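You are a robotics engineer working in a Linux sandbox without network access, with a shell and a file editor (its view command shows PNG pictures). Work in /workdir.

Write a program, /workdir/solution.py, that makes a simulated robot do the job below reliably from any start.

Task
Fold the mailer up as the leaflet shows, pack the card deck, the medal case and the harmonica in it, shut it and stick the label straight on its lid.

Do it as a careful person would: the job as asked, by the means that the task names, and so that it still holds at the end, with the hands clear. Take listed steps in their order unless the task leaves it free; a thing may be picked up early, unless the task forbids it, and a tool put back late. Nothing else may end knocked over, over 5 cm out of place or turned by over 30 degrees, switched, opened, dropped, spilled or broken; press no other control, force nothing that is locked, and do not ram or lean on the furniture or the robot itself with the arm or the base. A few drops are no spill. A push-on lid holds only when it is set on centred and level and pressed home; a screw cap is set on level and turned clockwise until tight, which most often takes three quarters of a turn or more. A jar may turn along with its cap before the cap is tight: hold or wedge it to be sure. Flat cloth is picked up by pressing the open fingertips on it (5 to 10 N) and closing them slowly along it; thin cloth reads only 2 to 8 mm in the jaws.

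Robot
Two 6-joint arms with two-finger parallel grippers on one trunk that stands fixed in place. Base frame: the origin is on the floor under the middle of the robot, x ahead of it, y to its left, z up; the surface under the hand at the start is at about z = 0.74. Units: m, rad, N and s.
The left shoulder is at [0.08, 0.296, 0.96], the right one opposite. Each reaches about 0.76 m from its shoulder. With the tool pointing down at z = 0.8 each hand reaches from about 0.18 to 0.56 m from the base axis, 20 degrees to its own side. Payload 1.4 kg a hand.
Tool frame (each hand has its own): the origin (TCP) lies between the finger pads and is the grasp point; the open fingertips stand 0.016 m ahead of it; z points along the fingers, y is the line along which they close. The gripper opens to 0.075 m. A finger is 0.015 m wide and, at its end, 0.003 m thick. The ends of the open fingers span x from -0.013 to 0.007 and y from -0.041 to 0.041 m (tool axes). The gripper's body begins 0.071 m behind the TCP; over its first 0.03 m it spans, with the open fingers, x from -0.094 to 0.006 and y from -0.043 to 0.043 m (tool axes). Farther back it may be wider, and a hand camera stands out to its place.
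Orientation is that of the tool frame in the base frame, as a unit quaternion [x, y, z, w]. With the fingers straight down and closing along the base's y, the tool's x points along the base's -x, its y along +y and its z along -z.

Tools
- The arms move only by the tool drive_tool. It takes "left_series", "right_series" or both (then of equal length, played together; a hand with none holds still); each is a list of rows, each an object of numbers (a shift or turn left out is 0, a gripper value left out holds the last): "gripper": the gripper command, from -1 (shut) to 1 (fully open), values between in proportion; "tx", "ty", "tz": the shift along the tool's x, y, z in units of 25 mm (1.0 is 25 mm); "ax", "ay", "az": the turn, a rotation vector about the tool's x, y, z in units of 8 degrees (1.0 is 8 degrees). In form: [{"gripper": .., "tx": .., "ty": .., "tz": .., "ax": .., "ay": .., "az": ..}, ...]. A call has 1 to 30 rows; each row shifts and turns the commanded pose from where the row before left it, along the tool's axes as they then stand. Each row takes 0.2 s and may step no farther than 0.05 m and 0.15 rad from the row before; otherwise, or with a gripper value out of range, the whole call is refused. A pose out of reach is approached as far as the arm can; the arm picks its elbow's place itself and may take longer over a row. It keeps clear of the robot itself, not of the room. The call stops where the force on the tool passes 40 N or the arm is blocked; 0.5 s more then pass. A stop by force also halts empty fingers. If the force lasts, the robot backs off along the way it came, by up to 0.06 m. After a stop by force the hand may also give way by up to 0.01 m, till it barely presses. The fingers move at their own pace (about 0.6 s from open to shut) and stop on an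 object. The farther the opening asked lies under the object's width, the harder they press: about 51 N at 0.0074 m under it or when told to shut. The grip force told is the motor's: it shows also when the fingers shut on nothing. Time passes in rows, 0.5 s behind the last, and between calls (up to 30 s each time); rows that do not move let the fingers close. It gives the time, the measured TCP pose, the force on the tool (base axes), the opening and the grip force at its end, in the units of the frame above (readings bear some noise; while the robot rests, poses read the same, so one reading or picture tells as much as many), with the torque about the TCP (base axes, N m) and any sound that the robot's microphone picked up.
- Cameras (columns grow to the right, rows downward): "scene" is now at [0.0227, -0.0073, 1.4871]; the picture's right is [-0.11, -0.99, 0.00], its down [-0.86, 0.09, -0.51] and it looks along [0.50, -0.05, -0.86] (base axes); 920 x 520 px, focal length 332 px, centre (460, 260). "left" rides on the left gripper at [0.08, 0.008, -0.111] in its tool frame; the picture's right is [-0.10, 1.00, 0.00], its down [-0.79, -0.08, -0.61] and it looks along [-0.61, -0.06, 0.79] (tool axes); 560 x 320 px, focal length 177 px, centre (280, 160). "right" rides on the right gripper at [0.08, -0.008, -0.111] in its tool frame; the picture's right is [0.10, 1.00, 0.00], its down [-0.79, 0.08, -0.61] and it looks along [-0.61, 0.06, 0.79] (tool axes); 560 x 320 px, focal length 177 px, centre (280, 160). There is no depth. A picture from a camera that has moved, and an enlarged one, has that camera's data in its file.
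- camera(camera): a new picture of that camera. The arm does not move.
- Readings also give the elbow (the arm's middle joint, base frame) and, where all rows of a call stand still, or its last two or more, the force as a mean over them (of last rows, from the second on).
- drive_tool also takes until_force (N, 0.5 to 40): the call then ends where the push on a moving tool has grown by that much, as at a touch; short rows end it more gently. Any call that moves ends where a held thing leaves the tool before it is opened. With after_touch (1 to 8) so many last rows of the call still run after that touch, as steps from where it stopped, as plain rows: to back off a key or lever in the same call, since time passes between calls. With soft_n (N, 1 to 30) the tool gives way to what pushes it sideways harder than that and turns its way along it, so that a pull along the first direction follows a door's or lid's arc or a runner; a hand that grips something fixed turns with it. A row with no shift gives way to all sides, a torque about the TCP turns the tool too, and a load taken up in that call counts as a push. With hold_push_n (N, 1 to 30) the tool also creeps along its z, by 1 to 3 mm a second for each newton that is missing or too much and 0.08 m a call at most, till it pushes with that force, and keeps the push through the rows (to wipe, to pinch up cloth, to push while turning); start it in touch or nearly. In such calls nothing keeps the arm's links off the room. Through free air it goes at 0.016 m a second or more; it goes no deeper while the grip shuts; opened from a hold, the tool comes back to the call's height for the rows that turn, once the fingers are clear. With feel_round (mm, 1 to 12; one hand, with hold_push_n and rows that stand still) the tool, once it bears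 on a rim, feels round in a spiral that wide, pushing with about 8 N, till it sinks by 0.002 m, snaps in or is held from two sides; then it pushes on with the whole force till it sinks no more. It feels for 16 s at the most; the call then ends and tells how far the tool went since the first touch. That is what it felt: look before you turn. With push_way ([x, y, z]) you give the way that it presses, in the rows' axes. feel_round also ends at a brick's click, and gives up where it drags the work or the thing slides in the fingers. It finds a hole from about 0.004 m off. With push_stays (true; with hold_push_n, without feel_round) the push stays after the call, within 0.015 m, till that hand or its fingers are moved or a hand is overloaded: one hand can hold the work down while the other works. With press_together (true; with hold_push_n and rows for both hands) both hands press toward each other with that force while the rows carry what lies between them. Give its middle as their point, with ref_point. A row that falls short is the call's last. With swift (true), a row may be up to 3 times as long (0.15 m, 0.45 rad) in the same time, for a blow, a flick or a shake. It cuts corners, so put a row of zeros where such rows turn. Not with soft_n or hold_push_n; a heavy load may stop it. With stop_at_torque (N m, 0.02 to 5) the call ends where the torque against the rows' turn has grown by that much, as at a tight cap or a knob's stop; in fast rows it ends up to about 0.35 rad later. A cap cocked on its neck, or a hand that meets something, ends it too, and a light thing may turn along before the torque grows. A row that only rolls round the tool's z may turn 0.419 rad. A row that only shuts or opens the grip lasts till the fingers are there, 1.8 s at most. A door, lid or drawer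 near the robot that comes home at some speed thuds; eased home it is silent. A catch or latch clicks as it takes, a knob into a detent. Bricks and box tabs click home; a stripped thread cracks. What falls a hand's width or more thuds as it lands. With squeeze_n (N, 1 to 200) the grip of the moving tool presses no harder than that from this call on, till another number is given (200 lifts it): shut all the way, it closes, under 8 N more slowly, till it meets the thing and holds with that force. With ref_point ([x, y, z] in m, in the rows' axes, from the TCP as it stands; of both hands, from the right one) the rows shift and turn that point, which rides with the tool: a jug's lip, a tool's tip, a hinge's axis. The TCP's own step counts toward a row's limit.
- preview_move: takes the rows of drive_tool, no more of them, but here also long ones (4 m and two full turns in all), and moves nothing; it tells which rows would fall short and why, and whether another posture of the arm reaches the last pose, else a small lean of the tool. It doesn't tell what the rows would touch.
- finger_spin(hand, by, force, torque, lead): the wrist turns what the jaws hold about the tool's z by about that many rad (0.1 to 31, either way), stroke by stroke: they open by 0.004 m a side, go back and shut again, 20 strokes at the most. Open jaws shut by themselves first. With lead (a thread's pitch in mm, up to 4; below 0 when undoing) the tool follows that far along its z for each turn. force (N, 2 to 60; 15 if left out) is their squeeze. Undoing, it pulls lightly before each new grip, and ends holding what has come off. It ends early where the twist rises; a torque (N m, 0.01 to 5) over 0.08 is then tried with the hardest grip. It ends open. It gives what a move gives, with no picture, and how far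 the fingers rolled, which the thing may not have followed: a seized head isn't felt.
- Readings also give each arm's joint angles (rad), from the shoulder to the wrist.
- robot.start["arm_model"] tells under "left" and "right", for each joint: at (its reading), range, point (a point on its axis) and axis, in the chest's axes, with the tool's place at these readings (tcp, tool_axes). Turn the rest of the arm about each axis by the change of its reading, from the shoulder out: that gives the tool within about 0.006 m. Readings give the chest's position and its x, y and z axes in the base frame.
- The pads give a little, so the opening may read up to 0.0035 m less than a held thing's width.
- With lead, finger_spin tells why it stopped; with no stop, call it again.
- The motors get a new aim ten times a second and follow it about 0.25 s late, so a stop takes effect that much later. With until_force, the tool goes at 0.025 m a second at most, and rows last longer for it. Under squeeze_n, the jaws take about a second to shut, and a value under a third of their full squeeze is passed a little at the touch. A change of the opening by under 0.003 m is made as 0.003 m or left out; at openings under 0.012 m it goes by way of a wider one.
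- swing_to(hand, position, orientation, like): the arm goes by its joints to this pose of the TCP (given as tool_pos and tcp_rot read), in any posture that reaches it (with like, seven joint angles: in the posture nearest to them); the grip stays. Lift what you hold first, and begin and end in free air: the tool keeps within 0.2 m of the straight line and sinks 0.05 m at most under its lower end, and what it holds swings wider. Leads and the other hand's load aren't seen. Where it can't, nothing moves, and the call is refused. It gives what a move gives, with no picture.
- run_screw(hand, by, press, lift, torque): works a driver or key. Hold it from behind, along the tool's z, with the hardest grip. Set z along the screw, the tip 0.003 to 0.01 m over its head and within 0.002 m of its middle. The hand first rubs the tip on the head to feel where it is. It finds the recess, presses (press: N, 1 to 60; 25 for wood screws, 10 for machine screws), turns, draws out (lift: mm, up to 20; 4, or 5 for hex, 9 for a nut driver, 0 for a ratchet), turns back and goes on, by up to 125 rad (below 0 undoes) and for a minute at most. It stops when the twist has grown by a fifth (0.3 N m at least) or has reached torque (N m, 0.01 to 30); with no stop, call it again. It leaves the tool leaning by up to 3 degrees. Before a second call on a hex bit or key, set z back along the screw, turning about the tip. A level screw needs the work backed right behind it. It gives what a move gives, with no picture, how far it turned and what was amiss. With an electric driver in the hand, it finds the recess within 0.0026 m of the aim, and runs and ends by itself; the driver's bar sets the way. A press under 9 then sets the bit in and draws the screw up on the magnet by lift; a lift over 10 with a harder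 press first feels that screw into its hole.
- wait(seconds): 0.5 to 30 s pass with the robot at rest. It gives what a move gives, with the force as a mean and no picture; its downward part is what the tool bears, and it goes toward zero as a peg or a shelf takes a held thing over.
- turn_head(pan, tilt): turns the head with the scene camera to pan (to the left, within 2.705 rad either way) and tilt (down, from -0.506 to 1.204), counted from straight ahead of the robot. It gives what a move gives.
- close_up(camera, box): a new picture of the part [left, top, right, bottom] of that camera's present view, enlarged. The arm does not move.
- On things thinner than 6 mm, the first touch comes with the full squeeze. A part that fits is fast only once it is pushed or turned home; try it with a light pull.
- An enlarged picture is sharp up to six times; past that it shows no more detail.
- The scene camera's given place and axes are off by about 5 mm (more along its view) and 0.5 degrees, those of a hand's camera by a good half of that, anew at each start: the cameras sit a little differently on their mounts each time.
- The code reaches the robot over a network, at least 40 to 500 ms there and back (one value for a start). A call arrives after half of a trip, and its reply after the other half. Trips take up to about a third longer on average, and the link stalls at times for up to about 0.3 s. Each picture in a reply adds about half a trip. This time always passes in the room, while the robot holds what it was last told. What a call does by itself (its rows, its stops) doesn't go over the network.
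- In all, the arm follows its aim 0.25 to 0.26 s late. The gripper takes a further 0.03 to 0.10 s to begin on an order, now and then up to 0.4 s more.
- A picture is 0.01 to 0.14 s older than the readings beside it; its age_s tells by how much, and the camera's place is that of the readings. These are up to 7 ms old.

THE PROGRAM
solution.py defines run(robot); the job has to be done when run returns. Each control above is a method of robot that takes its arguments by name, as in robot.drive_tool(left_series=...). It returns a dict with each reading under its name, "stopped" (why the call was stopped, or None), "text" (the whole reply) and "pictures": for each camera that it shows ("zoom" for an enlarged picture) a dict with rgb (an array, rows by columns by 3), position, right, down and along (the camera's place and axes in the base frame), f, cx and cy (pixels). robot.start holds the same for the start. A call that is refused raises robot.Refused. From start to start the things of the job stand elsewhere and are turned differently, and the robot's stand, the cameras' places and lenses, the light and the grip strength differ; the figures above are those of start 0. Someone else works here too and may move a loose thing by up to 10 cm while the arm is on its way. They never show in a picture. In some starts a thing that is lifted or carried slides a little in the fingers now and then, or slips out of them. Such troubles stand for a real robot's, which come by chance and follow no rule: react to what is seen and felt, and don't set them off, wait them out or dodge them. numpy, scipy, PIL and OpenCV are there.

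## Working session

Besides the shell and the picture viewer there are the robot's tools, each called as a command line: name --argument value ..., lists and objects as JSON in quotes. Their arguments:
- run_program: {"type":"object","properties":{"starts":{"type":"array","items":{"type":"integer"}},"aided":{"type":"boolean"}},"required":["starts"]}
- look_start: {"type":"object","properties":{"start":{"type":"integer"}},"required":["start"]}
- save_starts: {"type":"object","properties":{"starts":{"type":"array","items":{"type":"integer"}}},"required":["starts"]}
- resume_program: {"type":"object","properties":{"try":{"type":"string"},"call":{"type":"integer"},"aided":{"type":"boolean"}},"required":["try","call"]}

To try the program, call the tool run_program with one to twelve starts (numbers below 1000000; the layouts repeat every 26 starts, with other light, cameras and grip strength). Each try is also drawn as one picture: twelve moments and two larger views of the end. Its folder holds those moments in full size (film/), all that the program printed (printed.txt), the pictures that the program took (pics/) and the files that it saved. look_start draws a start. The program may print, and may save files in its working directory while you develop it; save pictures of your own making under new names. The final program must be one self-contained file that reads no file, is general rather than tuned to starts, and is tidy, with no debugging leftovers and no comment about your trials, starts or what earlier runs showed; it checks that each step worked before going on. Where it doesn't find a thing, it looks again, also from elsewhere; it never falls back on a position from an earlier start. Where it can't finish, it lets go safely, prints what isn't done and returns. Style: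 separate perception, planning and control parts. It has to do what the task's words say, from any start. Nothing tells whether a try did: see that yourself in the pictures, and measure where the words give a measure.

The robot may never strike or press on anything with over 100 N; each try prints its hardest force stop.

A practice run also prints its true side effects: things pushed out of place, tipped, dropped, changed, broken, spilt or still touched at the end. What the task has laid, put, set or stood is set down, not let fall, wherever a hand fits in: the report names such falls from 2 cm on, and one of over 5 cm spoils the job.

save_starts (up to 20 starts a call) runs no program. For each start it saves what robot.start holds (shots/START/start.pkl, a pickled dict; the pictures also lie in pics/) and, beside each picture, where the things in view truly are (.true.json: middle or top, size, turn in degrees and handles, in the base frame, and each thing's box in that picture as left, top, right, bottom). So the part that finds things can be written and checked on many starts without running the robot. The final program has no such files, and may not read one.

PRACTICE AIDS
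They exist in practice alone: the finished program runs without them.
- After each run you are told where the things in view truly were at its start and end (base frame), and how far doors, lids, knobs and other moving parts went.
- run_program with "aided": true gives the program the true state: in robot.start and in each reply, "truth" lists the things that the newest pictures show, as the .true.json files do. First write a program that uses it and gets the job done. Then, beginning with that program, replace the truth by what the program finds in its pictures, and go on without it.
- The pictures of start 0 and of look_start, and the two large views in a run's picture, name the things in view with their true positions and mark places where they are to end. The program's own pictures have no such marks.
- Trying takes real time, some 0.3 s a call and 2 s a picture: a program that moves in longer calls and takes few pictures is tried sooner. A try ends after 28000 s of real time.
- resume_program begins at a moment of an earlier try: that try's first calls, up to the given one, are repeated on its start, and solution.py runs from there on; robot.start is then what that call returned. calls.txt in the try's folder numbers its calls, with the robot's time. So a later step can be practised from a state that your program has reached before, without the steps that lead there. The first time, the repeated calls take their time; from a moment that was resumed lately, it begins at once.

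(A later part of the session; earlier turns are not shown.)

run_program --starts '[107,109,110,113,115,116,117,118,119,122,124,126]' --aided true

```text
start 107: the program ran to its end; ended at 1389 s after 505 calls; force stops 0; side effects: none; picture: runs/099_start107/film.png
truly, at the start (base frame, m): mailer middle [0.328, -0.069, 0.741], turned -108.0 degrees; card deck middle [0.415, 0.39, 0.748], turned 166.0 degrees; mailer inside top [0.332, -0.071, 0.743], turned -108.0 degrees; medal case middle [0.487, 0.222, 0.748], turned -22.0 degrees; harmonica middle [0.244, -0.434, 0.748], turned 170.0 degrees; label middle [0.351, -0.479, 0.815], turned -103.0 degrees; mailer right wall top middle [0.273, -0.235, 0.741], turned to 0.0 degrees (shut 90.0, open 0.0); mailer right outer wall middle [0.286, -0.198, 0.741], turned to -0.0 degrees (shut 90.0, open 0.0); mailer right inner wall middle [0.261, -0.273, 0.741], turned to 0.0 degrees (shut 90.0, open 0.0); mailer right back ear middle [0.379, -0.214, 0.741], turned to 0.0 degrees (shut 90.0, open 0.0); mailer right front ear middle [0.201, -0.155, 0.741], turned to -0.0 degrees (shut 90.0, open 0.0); mailer right lid wing middle [0.472, -0.237, 0.741], turned to 0.0 degrees (shut 90.0, open 0.0); mailer back wall middle [0.419, -0.099, 0.741], turned to -0.0 degrees (shut 90.0, open 0.0); mailer front wall middle [0.238, -0.039, 0.741], turned to -0.0 degrees (shut 90.0, open 0.0); label feeder middle [0.388, -0.488, 0.777], turned -103.0 degrees; mailer lid middle [0.508, -0.129, 0.741], turned to -0.0 degrees (shut 90.0, open 0.0)
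truly, at the end (base frame, m): mailer middle [0.434, -0.009, 0.741], turned -94.0 degrees; medal case middle [0.434, -0.008, 0.768], turned -4.0 degrees; harmonica middle [0.437, -0.01, 0.785], turned -109.0 degrees; label middle [0.432, -0.032, 0.814], turned -94.0 degrees; label feeder middle [0.388, -0.488, 0.777], turned -104.0 degrees; mailer right wall top middle [0.428, -0.104, 0.814], turned to 94.2 degrees (shut 90.0, open 0.0); mailer right front ear middle [0.395, -0.102, 0.777], turned to 89.5 degrees (shut 90.0, open 0.0); mailer left front ear middle [0.407, 0.088, 0.777], turned to 89.5 degrees (shut 90.0, open 0.0); mailer left wall top middle [0.44, 0.086, 0.814], turned to 93.8 degrees (shut 90.0, open 0.0); mailer right outer wall middle [0.427, -0.107, 0.778], turned to 89.7 degrees (shut 90.0, open 0.0); mailer right inner wall middle [0.428, -0.1, 0.778], turned to 85.2 degrees (shut 90.0, open 0.0); mailer right lid wing middle [0.43, -0.096, 0.785], turned to 89.2 degrees (shut 90.0, open 0.0); mailer left outer wall middle [0.44, 0.089, 0.778], turned to 89.6 degrees (shut 90.0, open 0.0); mailer left inner wall middle [0.44, 0.082, 0.778], turned to 85.6 degrees (shut 90.0, open 0.0); mailer left lid wing middle [0.441, 0.078, 0.785], turned to 89.2 degrees (shut 90.0, open 0.0); mailer front wall middle [0.375, -0.005, 0.778], turned to 89.3 degrees (shut 90.0, open 0.0)
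truly, parts that move: mailer right wall top turns from 90 (shut) to 0 (open) degrees: 0 at the start, -0.1 to 94.8 on the way, 94.2 at the end; mailer right outer wall turns from 90 (shut) to 0 (open) degrees: -0 at the start, -0.2 to 90.3 on the way, 89.7 at the end; mailer right inner wall turns from 90 (shut) to 0 (open) degrees: 0 at the start, -1.5 to 111.5 on the way, 85.2 at the end; mailer right back ear turns from 90 (shut) to 0 (open) degrees: 0 at the start, -1.7 to 137.7 on the way, 89.5 at the end; mailer right front ear turns from 90 (shut) to 0 (open) degrees: -0 at the start, -9 to 145 on the way, 89.5 at the end; mailer right lid wing turns from 90 (shut) to 0 (open) degrees: 0 at the start, -0.4 to 100 on the way, 89.2 at the end; mailer back wall turns from 90 (shut) to 0 (open) degrees: -0 at the start, -0 to 143.3 on the way, 91 at the end; mailer front wall turns from 90 (shut) to 0 (open) degrees: -0 at the start, -0 to 139.4 on the way, 89.3 at the end
DONE 12

start 109: the program ran to its end; ended at 1359 s after 506 calls; force stops 0; side effects: none; picture: runs/099_start109/film.png
truly, at the start (base frame, m): mailer middle [0.394, -0.143, 0.741], turned -57.0 degrees; card deck middle [0.334, 0.297, 0.748], turned 21.0 degrees; mailer inside top [0.397, -0.141, 0.743], turned -57.0 degrees; medal case middle [0.5, 0.208, 0.748], turned -28.0 degrees; harmonica middle [0.305, -0.477, 0.748], turned 169.0 degrees; label middle [0.611, -0.356, 0.815], turned -108.0 degrees; mailer left inner wall middle [0.278, 0.037, 0.741], turned to 0.0 degrees (shut 90.0, open 0.0); mailer right front ear middle [0.38, -0.296, 0.741], turned to -0.0 degrees (shut 90.0, open 0.0); mailer left wall top middle [0.3, 0.004, 0.741], turned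 to 0.0 degrees (shut 90.0, open 0.0); mailer front wall middle [0.313, -0.194, 0.741], turned to -0.0 degrees (shut 90.0, open 0.0); mailer right outer wall middle [0.466, -0.257, 0.741], turned to -0.0 degrees (shut 90.0, open 0.0); mailer left outer wall middle [0.321, -0.029, 0.741], turned to -0.0 degrees (shut 90.0, open 0.0); mailer right wall top middle [0.488, -0.291, 0.741], turned to 0.0 degrees (shut 90.0, open 0.0); mailer left back ear middle [0.408, 0.01, 0.741], turned to 0.0 degrees (shut 90.0, open 0.0); mailer right inner wall middle [0.509, -0.324, 0.741], turned to 0.0 degrees (shut 90.0, open 0.0); mailer left front ear middle [0.249, -0.092, 0.741], turned to -0.0 degrees (shut 90.0, open 0.0)
truly, at the end (base frame, m): mailer middle [0.438, -0.003, 0.741], turned -94.0 degrees; medal case middle [0.44, -0.003, 0.768], turned -5.0 degrees; harmonica middle [0.442, -0.006, 0.785], turned -79.0 degrees; label middle [0.435, -0.027, 0.814], turned -94.0 degrees; mailer right wall top middle [0.431, -0.098, 0.814], turned to 93.5 degrees (shut 90.0, open 0.0); mailer right front ear middle [0.398, -0.095, 0.777], turned to 89.5 degrees (shut 90.0, open 0.0); mailer left front ear middle [0.412, 0.094, 0.777], turned to 89.5 degrees (shut 90.0, open 0.0); mailer left wall top middle [0.444, 0.092, 0.814], turned to 94.4 degrees (shut 90.0, open 0.0); mailer right outer wall middle [0.431, -0.101, 0.778], turned to 89.6 degrees (shut 90.0, open 0.0); mailer right inner wall middle [0.431, -0.094, 0.778], turned to 85.9 degrees (shut 90.0, open 0.0); mailer left outer wall middle [0.445, 0.095, 0.778], turned to 89.7 degrees (shut 90.0, open 0.0); mailer right lid wing middle [0.433, -0.09, 0.785], turned to 89.2 degrees (shut 90.0, open 0.0); mailer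 left inner wall middle [0.444, 0.088, 0.778], turned to 85.0 degrees (shut 90.0, open 0.0); mailer left lid wing middle [0.445, 0.084, 0.785], turned to 89.2 degrees (shut 90.0, open 0.0); mailer front wall middle [0.379, 0.001, 0.778], turned to 89.3 degrees (shut 90.0, open 0.0); mailer tuck flap middle [0.382, 0.001, 0.777], turned to 88.3 degrees (shut 90.0, open 0.0)
truly, parts that move: mailer left inner wall turns from 90 (shut) to 0 (open) degrees: 0 at the start, 0 to 104.9 on the way, 85 at the end; mailer right front ear turns from 90 (shut) to 0 (open) degrees: -0 at the start, -3 to 144.8 on the way, 89.5 at the end; mailer left wall top turns from 90 (shut) to 0 (open) degrees: 0 at the start, 0 to 99.5 on the way, 94.4 at the end; mailer front wall turns from 90 (shut) to 0 (open) degrees: -0 at the start, -0 to 136.1 on the way, 89.3 at the end; mailer right outer wall turns from 90 (shut) to 0 (open) degrees: -0 at the start, -0.3 to 90.3 on the way, 89.6 at the end; mailer left outer wall turns from 90 (shut) to 0 (open) degrees: -0 at the start, -0 to 90.3 on the way, 89.7 at the end; mailer right wall top turns from 90 (shut) to 0 (open) degrees: 0 at the start, -0.2 to 94.8 on the way, 93.5 at the end; mailer left back ear turns from 90 (shut) to 0 (open) degrees: 0 at the start, -13.7 to 138 on the way, 89.5 at the end
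DONE 12

start 110: the program ran to its end; ended at 1250 s after 465 calls; force stops 0; side effects: none; picture: runs/099_start110/film.png
truly, at the start (base frame, m): mailer middle [0.427, 0.128, 0.741], turned -141.0 degrees; card deck middle [0.481, 0.388, 0.748], turned -5.0 degrees; mailer inside top [0.43, 0.125, 0.743], turned -141.0 degrees; medal case middle [0.281, 0.3, 0.748], turned -149.0 degrees; harmonica middle [0.311, -0.383, 0.748], turned -93.0 degrees; label middle [0.463, -0.324, 0.815], turned -88.0 degrees; mailer right front ear middle [0.274, 0.124, 0.741], turned to -0.0 degrees (shut 90.0, open 0.0); mailer front wall middle [0.367, 0.202, 0.741], turned to 0.0 degrees (shut 90.0, open 0.0); label feeder middle [0.501, -0.322, 0.777], turned -88.0 degrees; mailer right outer wall middle [0.323, 0.042, 0.741], turned to -0.0 degrees (shut 90.0, open 0.0); mailer right wall top middle [0.292, 0.017, 0.741], turned to 0.0 degrees (shut 90.0, open 0.0); mailer right inner wall middle [0.261, -0.008, 0.741], turned to 0.0 degrees (shut 90.0, open 0.0); mailer right back ear middle [0.393, -0.022, 0.741], turned to 0.0 degrees (shut 90.0, open 0.0); mailer left front ear middle [0.462, 0.278, 0.741], turned to -0.0 degrees (shut 90.0, open 0.0); mailer back wall middle [0.488, 0.054, 0.741], turned to -0.0 degrees (shut 90.0, open 0.0); mailer left outer wall middle [0.532, 0.213, 0.741], turned to -0.0 degrees (shut 90.0, open 0.0)
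truly, at the end (base frame, m): mailer middle [0.424, -0.002, 0.741], turned -90.0 degrees; medal case middle [0.423, 0.002, 0.768], turned 180.0 degrees; harmonica middle [0.426, -0.005, 0.785], turned 76.0 degrees; label middle [0.423, -0.023, 0.814], turned -90.0 degrees; label feeder middle [0.501, -0.322, 0.777], turned -88.0 degrees; mailer left wall top middle [0.423, 0.094, 0.814], turned to 94.7 degrees (shut 90.0, open 0.0); mailer left front ear middle [0.391, 0.093, 0.777], turned to 89.5 degrees (shut 90.0, open 0.0); mailer right front ear middle [0.391, -0.097, 0.777], turned to 89.5 degrees (shut 90.0, open 0.0); mailer right wall top middle [0.424, -0.097, 0.814], turned to 94.3 degrees (shut 90.0, open 0.0); mailer left outer wall middle [0.423, 0.097, 0.778], turned to 89.7 degrees (shut 90.0, open 0.0); mailer right outer wall middle [0.424, -0.1, 0.778], turned to 89.7 degrees (shut 90.0, open 0.0); mailer left inner wall middle [0.424, 0.09, 0.778], turned to 84.8 degrees (shut 90.0, open 0.0); mailer left lid wing middle [0.425, 0.086, 0.785], turned to 89.2 degrees (shut 90.0, open 0.0); mailer right inner wall middle [0.424, -0.093, 0.778], turned to 85.1 degrees (shut 90.0, open 0.0); mailer right lid wing middle [0.426, -0.089, 0.785], turned to 89.2 degrees (shut 90.0, open 0.0); mailer front wall middle [0.365, -0.002, 0.778], turned to 89.3 degrees (shut 90.0, open 0.0)
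truly, parts that move: mailer right front ear turns from 90 (shut) to 0 (open) degrees: -0 at the start, -7 to 144.1 on the way, 89.5 at the end; mailer front wall turns from 90 (shut) to 0 (open) degrees: 0 at the start, 0 to 138.5 on the way, 89.3 at the end; mailer right outer wall turns from 90 (shut) to 0 (open) degrees: -0 at the start, -0.1 to 90.3 on the way, 89.7 at the end; mailer right wall top turns from 90 (shut) to 0 (open) degrees: 0 at the start, -0.1 to 94.8 on the way, 94.3 at the end; mailer right inner wall turns from 90 (shut) to 0 (open) degrees: 0 at the start, 0 to 111 on the way, 85.1 at the end; mailer right back ear turns from 90 (shut) to 0 (open) degrees: 0 at the start, -13.8 to 139.9 on the way, 89.5 at the end; mailer left front ear turns from 90 (shut) to 0 (open) degrees: -0 at the start, -7 to 147.2 on the way, 89.5 at the end; mailer back wall turns from 90 (shut) to 0 (open) degrees: -0 at the start, -0 to 142.7 on the way, 91 at the end
DONE 12

start 113: the program ran to its end; ended at 1472 s after 529 calls; force stops 0; side effects: none; picture: runs/099_start113/film.png
truly, at the start (base frame, m): mailer middle [0.388, 0.086, 0.741], turned -128.0 degrees; card deck middle [0.43, 0.401, 0.748], turned -117.0 degrees; mailer inside top [0.391, 0.084, 0.743], turned -128.0 degrees; medal case middle [0.624, 0.297, 0.748], turned 122.0 degrees; harmonica middle [0.374, -0.165, 0.748], turned -123.0 degrees; label middle [0.625, -0.273, 0.815], turned -63.0 degrees; mailer left front ear middle [0.388, 0.24, 0.741], turned to -0.0 degrees (shut 90.0, open 0.0); mailer front wall middle [0.313, 0.144, 0.741], turned to 0.0 degrees (shut 90.0, open 0.0); mailer left outer wall middle [0.47, 0.193, 0.741], turned to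 -0.0 degrees (shut 90.0, open 0.0); mailer left wall top middle [0.495, 0.225, 0.741], turned to 0.0 degrees (shut 90.0, open 0.0); mailer left inner wall middle [0.519, 0.256, 0.741], turned to 0.0 degrees (shut 90.0, open 0.0); mailer right front ear middle [0.239, 0.047, 0.741], turned to -0.0 degrees (shut 90.0, open 0.0); mailer left back ear middle [0.537, 0.125, 0.741], turned to 0.0 degrees (shut 90.0, open 0.0); mailer back wall middle [0.464, 0.028, 0.741], turned to -0.0 degrees (shut 90.0, open 0.0); mailer right outer wall middle [0.306, -0.021, 0.741], turned to -0.0 degrees (shut 90.0, open 0.0); mailer right wall top middle [0.281, -0.052, 0.741], turned to 0.0 degrees (shut 90.0, open 0.0)
truly, at the end (base frame, m): mailer middle [0.436, -0.001, 0.741], turned -94.0 degrees; medal case middle [0.439, 0.001, 0.768], turned 175.0 degrees; harmonica middle [0.44, -0.002, 0.785], turned -94.0 degrees; label middle [0.438, -0.021, 0.814], turned -94.0 degrees; mailer right wall top middle [0.429, -0.096, 0.814], turned to 94.3 degrees (shut 90.0, open 0.0); mailer right front ear middle [0.397, -0.093, 0.777], turned to 89.5 degrees (shut 90.0, open 0.0); mailer left front ear middle [0.41, 0.096, 0.777], turned to 89.5 degrees (shut 90.0, open 0.0); mailer left wall top middle [0.443, 0.094, 0.814], turned to 94.6 degrees (shut 90.0, open 0.0); mailer right outer wall middle [0.429, -0.099, 0.778], turned to 89.7 degrees (shut 90.0, open 0.0); mailer right inner wall middle [0.43, -0.092, 0.778], turned to 85.1 degrees (shut 90.0, open 0.0); mailer right lid wing middle [0.432, -0.088, 0.785], turned to 89.2 degrees (shut 90.0, open 0.0); mailer left outer wall middle [0.443, 0.097, 0.778], turned to 89.7 degrees (shut 90.0, open 0.0); mailer left inner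 wall middle [0.442, 0.09, 0.778], turned to 84.8 degrees (shut 90.0, open 0.0); mailer left lid wing middle [0.444, 0.086, 0.785], turned to 89.2 degrees (shut 90.0, open 0.0); mailer front wall middle [0.377, 0.003, 0.778], turned to 89.4 degrees (shut 90.0, open 0.0); mailer tuck flap middle [0.38, 0.003, 0.777], turned to 88.2 degrees (shut 90.0, open 0.0)
truly, parts that move: mailer left front ear turns from 90 (shut) to 0 (open) degrees: -0 at the start, -6.5 to 146.4 on the way, 89.5 at the end; mailer front wall turns from 90 (shut) to 0 (open) degrees: 0 at the start, 0 to 138.2 on the way, 89.4 at the end; mailer left outer wall turns from 90 (shut) to 0 (open) degrees: -0 at the start, -0 to 90.3 on the way, 89.7 at the end; mailer left wall top turns from 90 (shut) to 0 (open) degrees: 0 at the start, 0 to 99.4 on the way, 94.6 at the end; mailer left inner wall turns from 90 (shut) to 0 (open) degrees: 0 at the start, -0.1 to 105.2 on the way, 84.8 at the end; mailer right front ear turns from 90 (shut) to 0 (open) degrees: -0 at the start, -6.5 to 146 on the way, 89.5 at the end; mailer left back ear turns from 90 (shut) to 0 (open) degrees: 0 at the start, -13 to 137.6 on the way, 89.5 at the end; mailer back wall turns from 90 (shut) to 0 (open) degrees: -0 at the start, -0 to 142.3 on the way, 90.9 at the end
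DONE 12

start 115: the program ran to its end; ended at 1302 s after 494 calls; force stops 0; side effects: none; picture: runs/099_start115/film.png
truly, at the start (base frame, m): mailer middle [0.396, 0.03, 0.741], turned -59.0 degrees; card deck middle [0.366, 0.376, 0.748], turned 123.0 degrees; mailer inside top [0.4, 0.032, 0.743], turned -59.0 degrees; medal case middle [0.693, 0.236, 0.748], turned 52.0 degrees; harmonica middle [0.386, -0.292, 0.748], turned -121.0 degrees; label middle [0.634, -0.385, 0.815], turned -52.0 degrees; mailer left inner wall middle [0.286, 0.214, 0.741], turned to 0.0 degrees (shut 90.0, open 0.0); mailer left wall top middle [0.306, 0.18, 0.741], turned to 0.0 degrees (shut 90.0, open 0.0); mailer left back ear middle [0.414, 0.183, 0.741], turned to 0.0 degrees (shut 90.0, open 0.0); mailer left outer wall middle [0.327, 0.146, 0.741], turned to -0.0 degrees (shut 90.0, open 0.0); mailer left lid wing middle [0.5, 0.226, 0.741], turned to 0.0 degrees (shut 90.0, open 0.0)
truly, at the end (base frame, m): mailer middle [0.411, 0.028, 0.741], turned -71.0 degrees; medal case middle [0.412, 0.029, 0.768], turned 17.0 degrees; harmonica middle [0.413, 0.025, 0.785], turned -91.0 degrees; label middle [0.416, 0.004, 0.814], turned -71.0 degrees; mailer left wall top middle [0.38, 0.118, 0.814], turned to 94.2 degrees (shut 90.0, open 0.0); mailer left front ear middle [0.349, 0.107, 0.777], turned to 89.5 degrees (shut 90.0, open 0.0); mailer left outer wall middle [0.379, 0.121, 0.778], turned to 89.7 degrees (shut 90.0, open 0.0); mailer left lid wing middle [0.384, 0.111, 0.785], turned to 89.2 degrees (shut 90.0, open 0.0); mailer left inner wall middle [0.381, 0.114, 0.778], turned to 85.3 degrees (shut 90.0, open 0.0);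 mailer right front ear middle [0.41, -0.073, 0.777], turned to 89.5 degrees (shut 90.0, open 0.0); mailer right wall top middle [0.442, -0.063, 0.814], turned to 94.1 degrees (shut 90.0, open 0.0); mailer lid middle [0.411, 0.028, 0.812], turned to 91.3 degrees (shut 90.0, open 0.0); mailer right outer wall middle [0.443, -0.066, 0.778], turned to 89.7 degrees (shut 90.0, open 0.0); mailer right inner wall middle [0.44, -0.059, 0.778], turned to 85.5 degrees (shut 90.0, open 0.0); mailer right lid wing middle [0.44, -0.055, 0.785], turned to 89.1 degrees (shut 90.0, open 0.0); mailer front wall middle [0.355, 0.008, 0.778], turned to 89.3 degrees (shut 90.0, open 0.0)
truly, parts that move: mailer left inner wall turns from 90 (shut) to 0 (open) degrees: 0 at the start, -1.6 to 107.4 on the way, 85.3 at the end; mailer left wall top turns from 90 (shut) to 0 (open) degrees: 0 at the start, 0 to 99.2 on the way, 94.2 at the end; mailer left back ear turns from 90 (shut) to 0 (open) degrees: 0 at the start, -17.4 to 138.3 on the way, 89.5 at the end; mailer left outer wall turns from 90 (shut) to 0 (open) degrees: -0 at the start, -0 to 90.3 on the way, 89.7 at the end; mailer left lid wing turns from 90 (shut) to 0 (open) degrees: 0 at the start, 0 to 98.5 on the way, 89.2 at the end; mailer left front ear turns from 90 (shut) to 0 (open) degrees: -0 at the start, -8.1 to 149 on the way, 89.5 at the end; mailer right front ear turns from 90 (shut) to 0 (open) degrees: -0 at the start, -8.1 to 144.9 on the way, 89.5 at the end; mailer back wall turns from 90 (shut) to 0 (open) degrees: -0 at the start, -0 to 143.9 on the way, 91 at the end
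DONE 12

start 116: the program ran to its end; ended at 1361 s after 480 calls; force stops 0; side effects: none; picture: runs/099_start116/film.png
truly, at the start (base frame, m): mailer middle [0.41, 0.033, 0.741], turned -87.0 degrees; card deck middle [0.47, 0.441, 0.748], turned -139.0 degrees; mailer inside top [0.414, 0.033, 0.743], turned -87.0 degrees; medal case middle [0.597, 0.334, 0.748], turned -174.0 degrees; harmonica middle [0.296, -0.266, 0.748], turned -151.0 degrees; label middle [0.524, -0.319, 0.815], turned -88.0 degrees; mailer right front ear middle [0.321, -0.093, 0.741], turned to -0.0 degrees (shut 90.0, open 0.0); mailer left front ear middle [0.31, 0.15, 0.741], turned to -0.0 degrees (shut 90.0, open 0.0); mailer left outer wall middle [0.403, 0.168, 0.741], turned to -0.0 degrees (shut 90.0, open 0.0); mailer left wall top middle [0.402, 0.208, 0.741], turned to 0.0 degrees (shut 90.0, open 0.0); mailer left inner wall middle [0.4, 0.247, 0.741], turned to 0.0 degrees (shut 90.0, open 0.0); mailer right outer wall middle [0.416, -0.102, 0.741], turned to -0.0 degrees (shut 90.0, open 0.0); mailer right wall top middle [0.418, -0.142, 0.741], turned to 0.0 degrees (shut 90.0, open 0.0); mailer front wall middle [0.315, 0.029, 0.741], turned to -0.0 degrees (shut 90.0, open 0.0); mailer right inner wall middle [0.42, -0.181, 0.741], turned to 0.0 degrees (shut 90.0, open 0.0); mailer left back ear middle [0.498, 0.159, 0.741], turned to 0.0 degrees (shut 90.0, open 0.0)
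truly, at the end (base frame, m): mailer middle [0.422, -0.002, 0.741], turned -94.0 degrees; medal case middle [0.421, -0.003, 0.768], turned 176.0 degrees; harmonica middle [0.426, -0.003, 0.785], turned -94.0 degrees; label middle [0.417, -0.024, 0.814], turned -94.0 degrees; mailer right wall top middle [0.415, -0.097, 0.814], turned to 94.6 degrees (shut 90.0, open 0.0); mailer right front ear middle [0.382, -0.095, 0.777], turned to 89.5 degrees (shut 90.0, open 0.0); mailer left front ear middle [0.395, 0.095, 0.777], turned to 89.5 degrees (shut 90.0, open 0.0); mailer left wall top middle [0.428, 0.093, 0.814], turned to 94.7 degrees (shut 90.0, open 0.0); mailer right outer wall middle [0.415, -0.1, 0.778], turned to 89.7 degrees (shut 90.0, open 0.0); mailer right inner wall middle [0.415, -0.093, 0.778], turned to 84.9 degrees (shut 90.0, open 0.0); mailer right lid wing middle [0.417, -0.089, 0.785], turned to 89.2 degrees (shut 90.0, open 0.0); mailer left outer wall middle [0.428, 0.096, 0.778], turned to 89.7 degrees (shut 90.0, open 0.0); mailer left inner wall middle [0.428, 0.089, 0.778], turned to 84.8 degrees (shut 90.0, open 0.0); mailer left lid wing middle [0.429, 0.085, 0.785], turned to 89.2 degrees (shut 90.0, open 0.0); label feeder middle [0.562, -0.318, 0.777], turned -88.0 degrees; mailer front wall middle [0.362, 0.002, 0.778], turned to 89.3 degrees (shut 90.0, open 0.0)
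truly, parts that move: mailer right front ear turns from 90 (shut) to 0 (open) degrees: -0 at the start, -7.1 to 147 on the way, 89.5 at the end; mailer left front ear turns from 90 (shut) to 0 (open) degrees: -0 at the start, -7.1 to 148.5 on the way, 89.5 at the end; mailer left outer wall turns from 90 (shut) to 0 (open) degrees: -0 at the start, -0 to 90.3 on the way, 89.7 at the end; mailer left wall top turns from 90 (shut) to 0 (open) degrees: 0 at the start, 0 to 99.5 on the way, 94.7 at the end; mailer left inner wall turns from 90 (shut) to 0 (open) degrees: 0 at the start, -0.1 to 108.4 on the way, 84.8 at the end; mailer right outer wall turns from 90 (shut) to 0 (open) degrees: -0 at the start, -0.1 to 90.3 on the way, 89.7 at the end; mailer right wall top turns from 90 (shut) to 0 (open) degrees: 0 at the start, -0.1 to 94.8 on the way, 94.6 at the end; mailer front wall turns from 90 (shut) to 0 (open) degrees: -0 at the start, -0 to 138.5 on the way, 89.3 at the end
DONE 12

start 117: the program ran to its end; ended at 1357 s after 499 calls; force stops 1, the hardest at 40 N; side effects: none; picture: runs/099_start117/film.png
truly, at the start (base frame, m): mailer middle [0.418, 0.129, 0.741], turned -144.0 degrees; card deck middle [0.289, 0.345, 0.748], turned 21.0 degrees; mailer inside top [0.42, 0.126, 0.743], turned -144.0 degrees; medal case middle [0.391, 0.48, 0.748], turned -148.0 degrees; harmonica middle [0.381, -0.326, 0.748], turned -113.0 degrees; label middle [0.494, -0.304, 0.815], turned -92.0 degrees; mailer front wall middle [0.362, 0.206, 0.741], turned to 0.0 degrees (shut 90.0, open 0.0); mailer right back ear middle [0.375, -0.018, 0.741], turned to 0.0 degrees (shut 90.0, open 0.0); mailer right front ear middle [0.264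, 0.134, 0.741], turned to -0.0 degrees (shut 90.0, open 0.0); mailer right inner wall middle [0.245, 0.003, 0.741], turned to 0.0 degrees (shut 90.0, open 0.0); mailer right wall top middle [0.277, 0.026, 0.741], turned to 0.0 degrees (shut 90.0, open 0.0); mailer right lid wing middle [0.437, -0.091, 0.741], turned to 0.0 degrees (shut 90.0, open 0.0); mailer right outer wall middle [0.309, 0.05, 0.741], turned to -0.0 degrees (shut 90.0, open 0.0); mailer left front ear middle [0.46, 0.277, 0.741], turned to -0.0 degrees (shut 90.0, open 0.0); mailer left outer wall middle [0.527, 0.209, 0.741], turned to -0.0 degrees (shut 90.0, open 0.0); mailer back wall middle [0.474, 0.052, 0.741], turned to -0.0 degrees (shut 90.0, open 0.0)
truly, at the end (base frame, m): mailer middle [0.431, -0.015, 0.741], turned -101.0 degrees; medal case middle [0.432, -0.015, 0.768], turned 169.0 degrees; harmonica middle [0.433, -0.026, 0.785], turned -102.0 degrees; label middle [0.426, -0.039, 0.814], turned -101.0 degrees; mailer right wall top middle [0.413, -0.109, 0.814], turned to 93.9 degrees (shut 90.0, open 0.0); mailer right front ear middle [0.381, -0.103, 0.777], turned to 89.5 degrees (shut 90.0, open 0.0); mailer right outer wall middle [0.413, -0.112, 0.778], turned to 89.6 degrees (shut 90.0, open 0.0); mailer right inner wall middle [0.414, -0.105, 0.778], turned to 85.5 degrees (shut 90.0, open 0.0); mailer right lid wing middle [0.416, -0.101, 0.785], turned to 89.2 degrees (shut 90.0, open 0.0); label feeder middle [0.532, -0.306, 0.777], turned -92.0 degrees; mailer left front ear middle [0.416, 0.084, 0.777], turned to 89.5 degrees (shut 90.0, open 0.0); mailer left wall top middle [0.448, 0.078, 0.814], turned to 93.9 degrees (shut 90.0, open 0.0); mailer left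 outer wall middle [0.449, 0.082, 0.778], turned to 89.6 degrees (shut 90.0, open 0.0); mailer left inner wall middle [0.448, 0.074, 0.778], turned to 85.6 degrees (shut 90.0, open 0.0); mailer left lid wing middle [0.449, 0.07, 0.785], turned to 89.2 degrees (shut 90.0, open 0.0); mailer front wall middle [0.372, -0.004, 0.778], turned to 89.4 degrees (shut 90.0, open 0.0)
truly, parts that move: mailer front wall turns from 90 (shut) to 0 (open) degrees: 0 at the start, 0 to 138.7 on the way, 89.4 at the end; mailer right back ear turns from 90 (shut) to 0 (open) degrees: 0 at the start, -13 to 138.6 on the way, 89.5 at the end; mailer right front ear turns from 90 (shut) to 0 (open) degrees: -0 at the start, -7.6 to 144.4 on the way, 89.5 at the end; mailer right inner wall turns from 90 (shut) to 0 (open) degrees: 0 at the start, -1.6 to 111 on the way, 85.5 at the end; mailer right wall top turns from 90 (shut) to 0 (open) degrees: 0 at the start, -0.1 to 94.8 on the way, 93.9 at the end; mailer right lid wing turns from 90 (shut) to 0 (open) degrees: 0 at the start, -0.3 to 101.3 on the way, 89.2 at the end; mailer right outer wall turns from 90 (shut) to 0 (open) degrees: -0 at the start, -0.2 to 90.3 on the way, 89.6 at the end; mailer left front ear turns from 90 (shut) to 0 (open) degrees: -0 at the start, -7.6 to 146 on the way, 89.5 at the end
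Setback in the step 'lay the blank ready': a move was stopped: stopped in row 20 (right hand): the force on the tool passed its limit at 40 N (the readings are from after the stop); the commanded pose is now the measured one.
DONE 12

start 118: the program ran to its end; ended at 1267 s after 500 calls; force stops 0; side effects: none; picture: runs/099_start118/film.png
truly, at the start (base frame, m): mailer middle [0.383, -0.002, 0.741], turned -111.0 degrees; card deck middle [0.551, 0.351, 0.748], turned -173.0 degrees; mailer inside top [0.387, -0.004, 0.743], turned -111.0 degrees; medal case middle [0.426, 0.297, 0.748], turned -116.0 degrees; harmonica middle [0.401, -0.305, 0.748], turned 69.0 degrees; label middle [0.619, -0.43, 0.815], turned -86.0 degrees; mailer left front ear middle [0.339, 0.145, 0.741], turned to -0.0 degrees (shut 90.0, open 0.0); mailer right wall top middle [0.32, -0.166, 0.741], turned to 0.0 degrees (shut 90.0, open 0.0); mailer right inner wall middle [0.306, -0.202, 0.741], turned to 0.0 degrees (shut 90.0, open 0.0); mailer right outer wall middle [0.334, -0.128, 0.741], turned to -0.0 degrees (shut 90.0, open 0.0); mailer right back ear middle [0.427, -0.15, 0.741], turned to 0.0 degrees (shut 90.0, open 0.0); mailer front wall middle [0.294, 0.032, 0.741], turned to -0.0 degrees (shut 90.0, open 0.0); mailer left outer wall middle [0.432, 0.123, 0.741], turned to -0.0 degrees (shut 90.0, open 0.0); mailer left wall top middle [0.446, 0.161, 0.741], turned to 0.0 degrees (shut 90.0, open 0.0); mailer right front ear middle [0.251, -0.082, 0.741], turned to -0.0 degrees (shut 90.0, open 0.0); mailer left inner wall middle [0.46, 0.197, 0.741], turned to 0.0 degrees (shut 90.0, open 0.0)
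truly, at the end (base frame, m): mailer middle [0.43, 0.005, 0.741], turned -94.0 degrees; medal case middle [0.431, 0.009, 0.768], turned 176.0 degrees; harmonica middle [0.434, 0.001, 0.785], turned 71.0 degrees; label middle [0.425, -0.018, 0.814], turned -94.0 degrees; mailer right wall top middle [0.424, -0.09, 0.814], turned to 94.3 degrees (shut 90.0, open 0.0); mailer right front ear middle [0.392, -0.088, 0.777], turned to 89.5 degrees (shut 90.0, open 0.0); mailer left front ear middle [0.403, 0.102, 0.777], turned to 89.5 degrees (shut 90.0, open 0.0); mailer right outer wall middle [0.424, -0.093, 0.778], turned to 89.7 degrees (shut 90.0, open 0.0); mailer left wall top middle [0.436, 0.1, 0.814], turned to 93.9 degrees (shut 90.0, open 0.0); mailer right inner wall middle [0.425, -0.086, 0.778], turned to 85.1 degrees (shut 90.0, open 0.0); mailer right lid wing middle [0.426, -0.082, 0.785], turned to 89.2 degrees (shut 90.0, open 0.0); mailer left outer wall middle [0.436, 0.103, 0.778], turned to 89.6 degrees (shut 90.0, open 0.0); mailer left inner wall middle [0.436, 0.096, 0.778], turned to 85.5 degrees (shut 90.0, open 0.0); mailer left lid wing middle [0.437, 0.092, 0.785], turned to 89.2 degrees (shut 90.0, open 0.0); mailer front wall middle [0.371, 0.008, 0.778], turned to 89.3 degrees (shut 90.0, open 0.0); mailer tuck flap middle [0.374, 0.008, 0.777], turned to 88.3 degrees (shut 90.0, open 0.0)
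truly, parts that move: mailer left front ear turns from 90 (shut) to 0 (open) degrees: -0 at the start, -7.5 to 145.8 on the way, 89.5 at the end; mailer right wall top turns from 90 (shut) to 0 (open) degrees: 0 at the start, -0.1 to 94.8 on the way, 94.3 at the end; mailer right inner wall turns from 90 (shut) to 0 (open) degrees: 0 at the start, 0 to 110.9 on the way, 85.1 at the end; mailer right outer wall turns from 90 (shut) to 0 (open) degrees: -0 at the start, -0.1 to 90.4 on the way, 89.7 at the end; mailer right back ear turns from 90 (shut) to 0 (open) degrees: 0 at the start, -0.6 to 139.2 on the way, 89.5 at the end; mailer front wall turns from 90 (shut) to 0 (open) degrees: -0 at the start, -0 to 138.7 on the way, 89.3 at the end; mailer left outer wall turns from 90 (shut) to 0 (open) degrees: -0 at the start, -0 to 90.3 on the way, 89.6 at the end; mailer left wall top turns from 90 (shut) to 0 (open) degrees: 0 at the start, -0.3 to 99.2 on the way, 93.9 at the end
DONE 12

start 119: the program ran to its end; ended at 1294 s after 490 calls; force stops 0; side effects: none; picture: runs/099_start119/film.png
truly, at the start (base frame, m): mailer middle [0.418, -0.069, 0.741], turned 63.0 degrees; card deck middle [0.286, 0.422, 0.748], turned 114.0 degrees; mailer inside top [0.414, -0.068, 0.743], turned 63.0 degrees; medal case middle [0.652, 0.236, 0.748], turned -25.0 degrees; harmonica middle [0.238, -0.352, 0.748], turned 91.0 degrees; label middle [0.405, -0.368, 0.815], turned -105.0 degrees; mailer left back ear middle [0.278, -0.134, 0.741], turned to 0.0 degrees (shut 90.0, open 0.0); mailer left outer wall middle [0.356, -0.189, 0.741], turned to -0.0 degrees (shut 90.0, open 0.0); mailer left wall top middle [0.337, -0.225, 0.741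], turned to 0.0 degrees (shut 90.0, open 0.0); mailer back wall middle [0.333, -0.026, 0.741], turned to -0.0 degrees (shut 90.0, open 0.0); mailer left lid wing middle [0.197, -0.084, 0.741], turned to 0.0 degrees (shut 90.0, open 0.0); mailer left inner wall middle [0.319, -0.26, 0.741], turned to 0.0 degrees (shut 90.0, open 0.0); mailer lid middle [0.25, 0.018, 0.741], turned to -0.0 degrees (shut 90.0, open 0.0); mailer left front ear middle [0.446, -0.221, 0.741], turned to -0.0 degrees (shut 90.0, open 0.0); mailer front wall middle [0.502, -0.113, 0.741], turned to 0.0 degrees (shut 90.0, open 0.0); mailer right back ear middle [0.39, 0.082, 0.741], turned to 0.0 degrees (shut 90.0, open 0.0)
truly, at the end (base frame, m): mailer middle [0.419, -0.003, 0.741], turned -94.0 degrees; medal case middle [0.418, -0.013, 0.768], turned -6.0 degrees; harmonica middle [0.429, 0.037, 0.773], turned -94.0 degrees; label middle [0.417, -0.023, 0.814], turned -95.0 degrees; label feeder middle [0.442, -0.378, 0.777], turned -105.0 degrees; mailer right wall top middle [0.411, -0.098, 0.814], turned to 94.1 degrees (shut 90.0, open 0.0); mailer right front ear middle [0.379, -0.095, 0.777], turned to 89.5 degrees (shut 90.0, open 0.0); mailer left front ear middle [0.393, 0.094, 0.777], turned to 89.5 degrees (shut 90.0, open 0.0); mailer left wall top middle [0.426, 0.092, 0.814], turned to 93.9 degrees (shut 90.0, open 0.0); mailer right outer wall middle [0.411, -0.101, 0.778], turned to 89.6 degrees (shut 90.0, open 0.0); mailer right inner wall middle [0.412, -0.094, 0.778], turned to 85.4 degrees (shut 90.0, open 0.0); mailer right lid wing middle [0.414, -0.09, 0.785], turned to 89.2 degrees (shut 90.0, open 0.0); mailer left outer wall middle [0.426, 0.095, 0.778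], turned to 89.7 degrees (shut 90.0, open 0.0); mailer left inner wall middle [0.425, 0.089, 0.778], turned to 86.5 degrees (shut 90.0, open 0.0); mailer left lid wing middle [0.427, 0.085, 0.785], turned to 88.3 degrees (shut 90.0, open 0.0); mailer front wall middle [0.359, 0.002, 0.778], turned to 89.3 degrees (shut 90.0, open 0.0)
truly, parts that move: mailer left back ear turns from 90 (shut) to 0 (open) degrees: 0 at the start, -14.2 to 139 on the way, 89.5 at the end; mailer left outer wall turns from 90 (shut) to 0 (open) degrees: -0 at the start, -0 to 90.3 on the way, 89.7 at the end; mailer left wall top turns from 90 (shut) to 0 (open) degrees: 0 at the start, 0 to 99.6 on the way, 93.9 at the end; mailer back wall turns from 90 (shut) to 0 (open) degrees: -0 at the start, -0 to 142.9 on the way, 91 at the end; mailer left lid wing turns from 90 (shut) to 0 (open) degrees: 0 at the start, -1.2 to 97.1 on the way, 88.3 at the end; mailer left inner wall turns from 90 (shut) to 0 (open) degrees: 0 at the start, 0 to 104.2 on the way, 86.5 at the end; mailer lid turns from 90 (shut) to 0 (open) degrees: -0 at the start, -24.5 to 91.3 on the way, 91.3 at the end; mailer left front ear turns from 90 (shut) to 0 (open) degrees: -0 at the start, -4 to 146.7 on the way, 89.5 at the end
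DONE 12

start 122: the program ran to its end; ended at 1359 s after 499 calls; force stops 1, the hardest at 40 N; side effects: none; picture: runs/099_start122/film.png
truly, at the start (base frame, m): mailer middle [0.315, -0.052, 0.741], turned -93.0 degrees; card deck middle [0.467, 0.256, 0.748], turned -178.0 degrees; mailer inside top [0.319, -0.052, 0.743], turned -93.0 degrees; medal case middle [0.387, 0.382, 0.748], turned -110.0 degrees; harmonica middle [0.596, -0.225, 0.748], turned -115.0 degrees; label middle [0.43, -0.462, 0.815], turned -50.0 degrees; mailer left outer wall middle [0.323, 0.083, 0.741], turned to -0.0 degrees (shut 90.0, open 0.0); mailer left wall top middle [0.325, 0.123, 0.741], turned to 0.0 degrees (shut 90.0, open 0.0); mailer left inner wall middle [0.327, 0.162, 0.741], turned to 0.0 degrees (shut 90.0, open 0.0); mailer left front ear middle [0.228, 0.074, 0.741], turned to -0.0 degrees (shut 90.0, open 0.0); mailer left back ear middle [0.416, 0.064, 0.741], turned to 0.0 degrees (shut 90.0, open 0.0); label feeder middle [0.459, -0.438, 0.777], turned -50.0 degrees; mailer front wall middle [0.22, -0.047, 0.741], turned to -0.0 degrees (shut 90.0, open 0.0); mailer back wall middle [0.411, -0.057, 0.741], turned to -0.0 degrees (shut 90.0, open 0.0); mailer left lid wing middle [0.511, 0.052, 0.741], turned to 0.0 degrees (shut 90.0, open 0.0); mailer lid middle [0.504, -0.062, 0.741], turned to -0.0 degrees (shut 90.0, open 0.0)
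truly, at the end (base frame, m): mailer middle [0.408, 0.013, 0.741], turned -70.0 degrees; medal case middle [0.401, 0.014, 0.768], turned -162.0 degrees; harmonica middle [0.41, 0.009, 0.785], turned -89.0 degrees; label middle [0.413, -0.01, 0.814], turned -71.0 degrees; label feeder middle [0.459, -0.438, 0.777], turned -50.0 degrees; mailer left wall top middle [0.376, 0.103, 0.814], turned to 94.2 degrees (shut 90.0, open 0.0); mailer left outer wall middle [0.375, 0.106, 0.778], turned to 89.7 degrees (shut 90.0, open 0.0); mailer left front ear middle [0.345, 0.092, 0.777], turned to 89.5 degrees (shut 90.0, open 0.0); mailer left lid wing middle [0.38, 0.096, 0.785], turned to 89.2 degrees (shut 90.0, open 0.0); mailer left inner wall middle [0.377, 0.099, 0.778], turned to 85.2 degrees (shut 90.0, open 0.0); mailer right front ear middle [0.409, -0.087, 0.777], turned to 89.5 degrees (shut 90.0, open 0.0); mailer right wall top middle [0.44, -0.076, 0.814], turned to 93.9 degrees (shut 90.0, open 0.0); mailer right outer wall middle [0.442, -0.079, 0.778], turned to 89.6 degrees (shut 90.0, open 0.0); mailer lid middle [0.408, 0.014, 0.812], turned to 91.3 degrees (shut 90.0, open 0.0); mailer right inner wall middle [0.439, -0.072, 0.778], turned to 85.6 degrees (shut 90.0, open 0.0); mailer right lid wing middle [0.439, -0.068, 0.785], turned to 89.2 degrees (shut 90.0, open 0.0)
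truly, parts that move: mailer left outer wall turns from 90 (shut) to 0 (open) degrees: -0 at the start, -0 to 90.3 on the way, 89.7 at the end; mailer left wall top turns from 90 (shut) to 0 (open) degrees: 0 at the start, 0 to 99.4 on the way, 94.2 at the end; mailer left inner wall turns from 90 (shut) to 0 (open) degrees: 0 at the start, -0.1 to 104.8 on the way, 85.2 at the end; mailer left front ear turns from 90 (shut) to 0 (open) degrees: -0 at the start, -6.1 to 147 on the way, 89.5 at the end; mailer left back ear turns from 90 (shut) to 0 (open) degrees: 0 at the start, -13.6 to 138.4 on the way, 89.5 at the end; mailer front wall turns from 90 (shut) to 0 (open) degrees: -0 at the start, -0 to 138 on the way, 89.3 at the end; mailer back wall turns from 90 (shut) to 0 (open) degrees: -0 at the start, -0 to 142.6 on the way, 91 at the end; mailer left lid wing turns from 90 (shut) to 0 (open) degrees: 0 at the start, -0.3 to 98.8 on the way, 89.2 at the end
Setback in the step 'lay the blank ready': a move was stopped: stopped in row 24 (right hand): the force on the tool passed its limit at 40 N (the readings are from after the stop); the commanded pose is now the measured one.
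DONE 12

start 124: the program ran to its end; ended at 1349 s after 535 calls; force stops 0; side effects: none; picture: runs/099_start124/film.png
truly, at the start (base frame, m): mailer middle [0.418, -0.065, 0.741], turned -25.0 degrees; card deck middle [0.231, 0.298, 0.748], turned -8.0 degrees; mailer inside top [0.42, -0.062, 0.743], turned -25.0 degrees; medal case middle [0.418, 0.295, 0.748], turned -88.0 degrees; harmonica middle [0.379, -0.449, 0.748], turned 109.0 degrees; label middle [0.508, -0.472, 0.815], turned -63.0 degrees; mailer left wall top middle [0.26, 0.009, 0.741], turned to 0.0 degrees (shut 90.0, open 0.0); mailer left inner wall middle [0.224, 0.026, 0.741], turned to 0.0 degrees (shut 90.0, open 0.0); mailer left outer wall middle [0.296, -0.008, 0.741], turned to -0.0 degrees (shut 90.0, open 0.0); mailer left back ear middle [0.348, 0.071, 0.741], turned to 0.0 degrees (shut 90.0, open 0.0); mailer left front ear middle [0.268, -0.099, 0.741], turned to -0.0 degrees (shut 90.0, open 0.0); mailer left lid wing middle [0.395, 0.155, 0.741], turned to 0.0 degrees (shut 90.0, open 0.0); mailer back wall middle [0.459, 0.021, 0.741], turned to -0.0 degrees (shut 90.0, open 0.0); mailer front wall middle [0.378, -0.152, 0.741], turned to 0.0 degrees (shut 90.0, open 0.0); mailer lid middle [0.499, 0.106, 0.741], turned to -0.0 degrees (shut 90.0, open 0.0); mailer right front ear middle [0.488, -0.202, 0.741], turned to -0.0 degrees (shut 90.0, open 0.0)
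truly, at the end (base frame, m): mailer middle [0.438, 0.007, 0.741], turned -82.0 degrees; medal case middle [0.439, 0.008, 0.768], turned 6.0 degrees; harmonica middle [0.441, 0.0, 0.785], turned -101.0 degrees; label middle [0.445, -0.015, 0.814], turned -81.0 degrees; mailer left wall top middle [0.424, 0.101, 0.814], turned to 93.9 degrees (shut 90.0, open 0.0); mailer left front ear middle [0.392, 0.097, 0.777], turned to 89.5 degrees (shut 90.0, open 0.0); mailer left outer wall middle [0.424, 0.105, 0.778], turned to 89.6 degrees (shut 90.0, open 0.0); mailer right front ear middle [0.419, -0.092, 0.777], turned to 89.5 degrees (shut 90.0, open 0.0); mailer left inner wall middle [0.425, 0.098, 0.778], turned to 85.5 degrees (shut 90.0, open 0.0); mailer left lid wing middle [0.427, 0.094, 0.785], turned to 89.2 degrees (shut 90.0, open 0.0); mailer right wall top middle [0.451, -0.087, 0.814], turned to 94.1 degrees (shut 90.0, open 0.0); mailer right outer wall middle [0.452, -0.09, 0.778], turned to 89.6 degrees (shut 90.0, open 0.0); mailer right inner wall middle [0.451, -0.083, 0.778], turned to 85.3 degrees (shut 90.0, open 0.0); mailer right lid wing middle [0.452, -0.079, 0.785], turned to 89.2 degrees (shut 90.0, open 0.0); label feeder middle [0.542, -0.455, 0.777], turned -63.0 degrees; mailer front wall middle [0.379, -0.001, 0.778], turned to 89.4 degrees (shut 90.0, open 0.0)
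truly, parts that move: mailer left wall top turns from 90 (shut) to 0 (open) degrees: 0 at the start, 0 to 99.4 on the way, 93.9 at the end; mailer left inner wall turns from 90 (shut) to 0 (open) degrees: 0 at the start, -1.6 to 104 on the way, 85.5 at the end; mailer left outer wall turns from 90 (shut) to 0 (open) degrees: -0 at the start, -0 to 90.3 on the way, 89.6 at the end; mailer left back ear turns from 90 (shut) to 0 (open) degrees: 0 at the start, -14 to 139.5 on the way, 89.5 at the end; mailer left front ear turns from 90 (shut) to 0 (open) degrees: -0 at the start, -5.8 to 146.5 on the way, 89.5 at the end; mailer left lid wing turns from 90 (shut) to 0 (open) degrees: 0 at the start, 0 to 99.7 on the way, 89.2 at the end; mailer back wall turns from 90 (shut) to 0 (open) degrees: -0 at the start, -0.1 to 142.8 on the way, 91 at the end; mailer front wall turns from 90 (shut) to 0 (open) degrees: 0 at the start, 0 to 137.8 on the way, 89.4 at the end
Setback in the step 'shut the lid': a move was stopped: stopped in row 5 (right hand): the held thing left the tool; the commanded pose is now the measured one.
DONE 12

start 126: the program ran to its end; ended at 1269 s after 473 calls; force stops 0; side effects: none; picture: runs/099_start126/film.png
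truly, at the start (base frame, m): mailer middle [0.406, -0.004, 0.741], turned -27.0 degrees; card deck middle [0.481, 0.466, 0.748], turned 120.0 degrees; mailer inside top [0.407, 0.0, 0.743], turned -27.0 degrees; medal case middle [0.37, 0.392, 0.748], turned 160.0 degrees; harmonica middle [0.602, -0.256, 0.748], turned 151.0 degrees; label middle [0.383, -0.391, 0.815], turned -79.0 degrees; mailer left back ear middle [0.34, 0.135, 0.741], turned to 0.0 degrees (shut 90.0, open 0.0); mailer left wall top middle [0.249, 0.075, 0.741], turned to 0.0 degrees (shut 90.0, open 0.0); mailer left outer wall middle [0.285, 0.057, 0.741], turned to -0.0 degrees (shut 90.0, open 0.0); mailer left inner wall middle [0.214, 0.092, 0.741], turned to 0.0 degrees (shut 90.0, open 0.0); mailer front wall middle [0.363, -0.089, 0.741], turned to 0.0 degrees (shut 90.0, open 0.0); mailer left lid wing middle [0.389, 0.216, 0.741], turned to 0.0 degrees (shut 90.0, open 0.0); mailer left front ear middle [0.255, -0.034, 0.741], turned to -0.0 degrees (shut 90.0, open 0.0); mailer back wall middle [0.449, 0.081, 0.741], turned to -0.0 degrees (shut 90.0, open 0.0); mailer right front ear middle [0.472, -0.143, 0.741], turned to -0.0 degrees (shut 90.0, open 0.0); mailer lid middle [0.491, 0.165, 0.741], turned to -0.0 degrees (shut 90.0, open 0.0)
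truly, at the end (base frame, m): mailer middle [0.44, -0.01, 0.741], turned -94.0 degrees; medal case middle [0.435, -0.007, 0.768], turned 173.0 degrees; harmonica middle [0.445, -0.012, 0.785], turned -109.0 degrees; label middle [0.441, -0.033, 0.814], turned -95.0 degrees; label feeder middle [0.42, -0.384, 0.777], turned -79.0 degrees; mailer right wall top middle [0.433, -0.105, 0.814], turned to 93.8 degrees (shut 90.0, open 0.0); mailer right front ear middle [0.401, -0.103, 0.777], turned to 89.5 degrees (shut 90.0, open 0.0); mailer left front ear middle [0.414, 0.087, 0.777], turned to 89.5 degrees (shut 90.0, open 0.0); mailer right outer wall middle [0.433, -0.109, 0.778], turned to 89.6 degrees (shut 90.0, open 0.0); mailer left wall top middle [0.447, 0.085, 0.814], turned to 94.7 degrees (shut 90.0, open 0.0); mailer right inner wall middle [0.434, -0.101, 0.778], turned to 85.6 degrees (shut 90.0, open 0.0); mailer right lid wing middle [0.436, -0.098, 0.785], turned to 89.2 degrees (shut 90.0, open 0.0); mailer left outer wall middle [0.447, 0.088, 0.778], turned to 89.7 degrees (shut 90.0, open 0.0); mailer left inner wall middle [0.447, 0.081, 0.778], turned to 85.0 degrees (shut 90.0, open 0.0); mailer left lid wing middle [0.448, 0.077, 0.785], turned to 88.9 degrees (shut 90.0, open 0.0); mailer front wall middle [0.381, -0.006, 0.778], turned to 89.3 degrees (shut 90.0, open 0.0)
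truly, parts that move: mailer left back ear turns from 90 (shut) to 0 (open) degrees: 0 at the start, -13.1 to 138.2 on the way, 89.5 at the end; mailer left wall top turns from 90 (shut) to 0 (open) degrees: 0 at the start, -0.9 to 99.2 on the way, 94.7 at the end; mailer left outer wall turns from 90 (shut) to 0 (open) degrees: -0 at the start, -0 to 90.3 on the way, 89.7 at the end; mailer left inner wall turns from 90 (shut) to 0 (open) degrees: 0 at the start, -1.6 to 109.9 on the way, 85 at the end; mailer front wall turns from 90 (shut) to 0 (open) degrees: 0 at the start, 0 to 137.3 on the way, 89.3 at the end; mailer left lid wing turns from 90 (shut) to 0 (open) degrees: 0 at the start, 0 to 98.4 on the way, 88.9 at the end; mailer left front ear turns from 90 (shut) to 0 (open) degrees: -0 at the start, -5.1 to 147.5 on the way, 89.5 at the end; mailer back wall turns from 90 (shut) to 0 (open) degrees: -0 at the start, -0 to 142.4 on the way, 91 at the end
DONE 12
```

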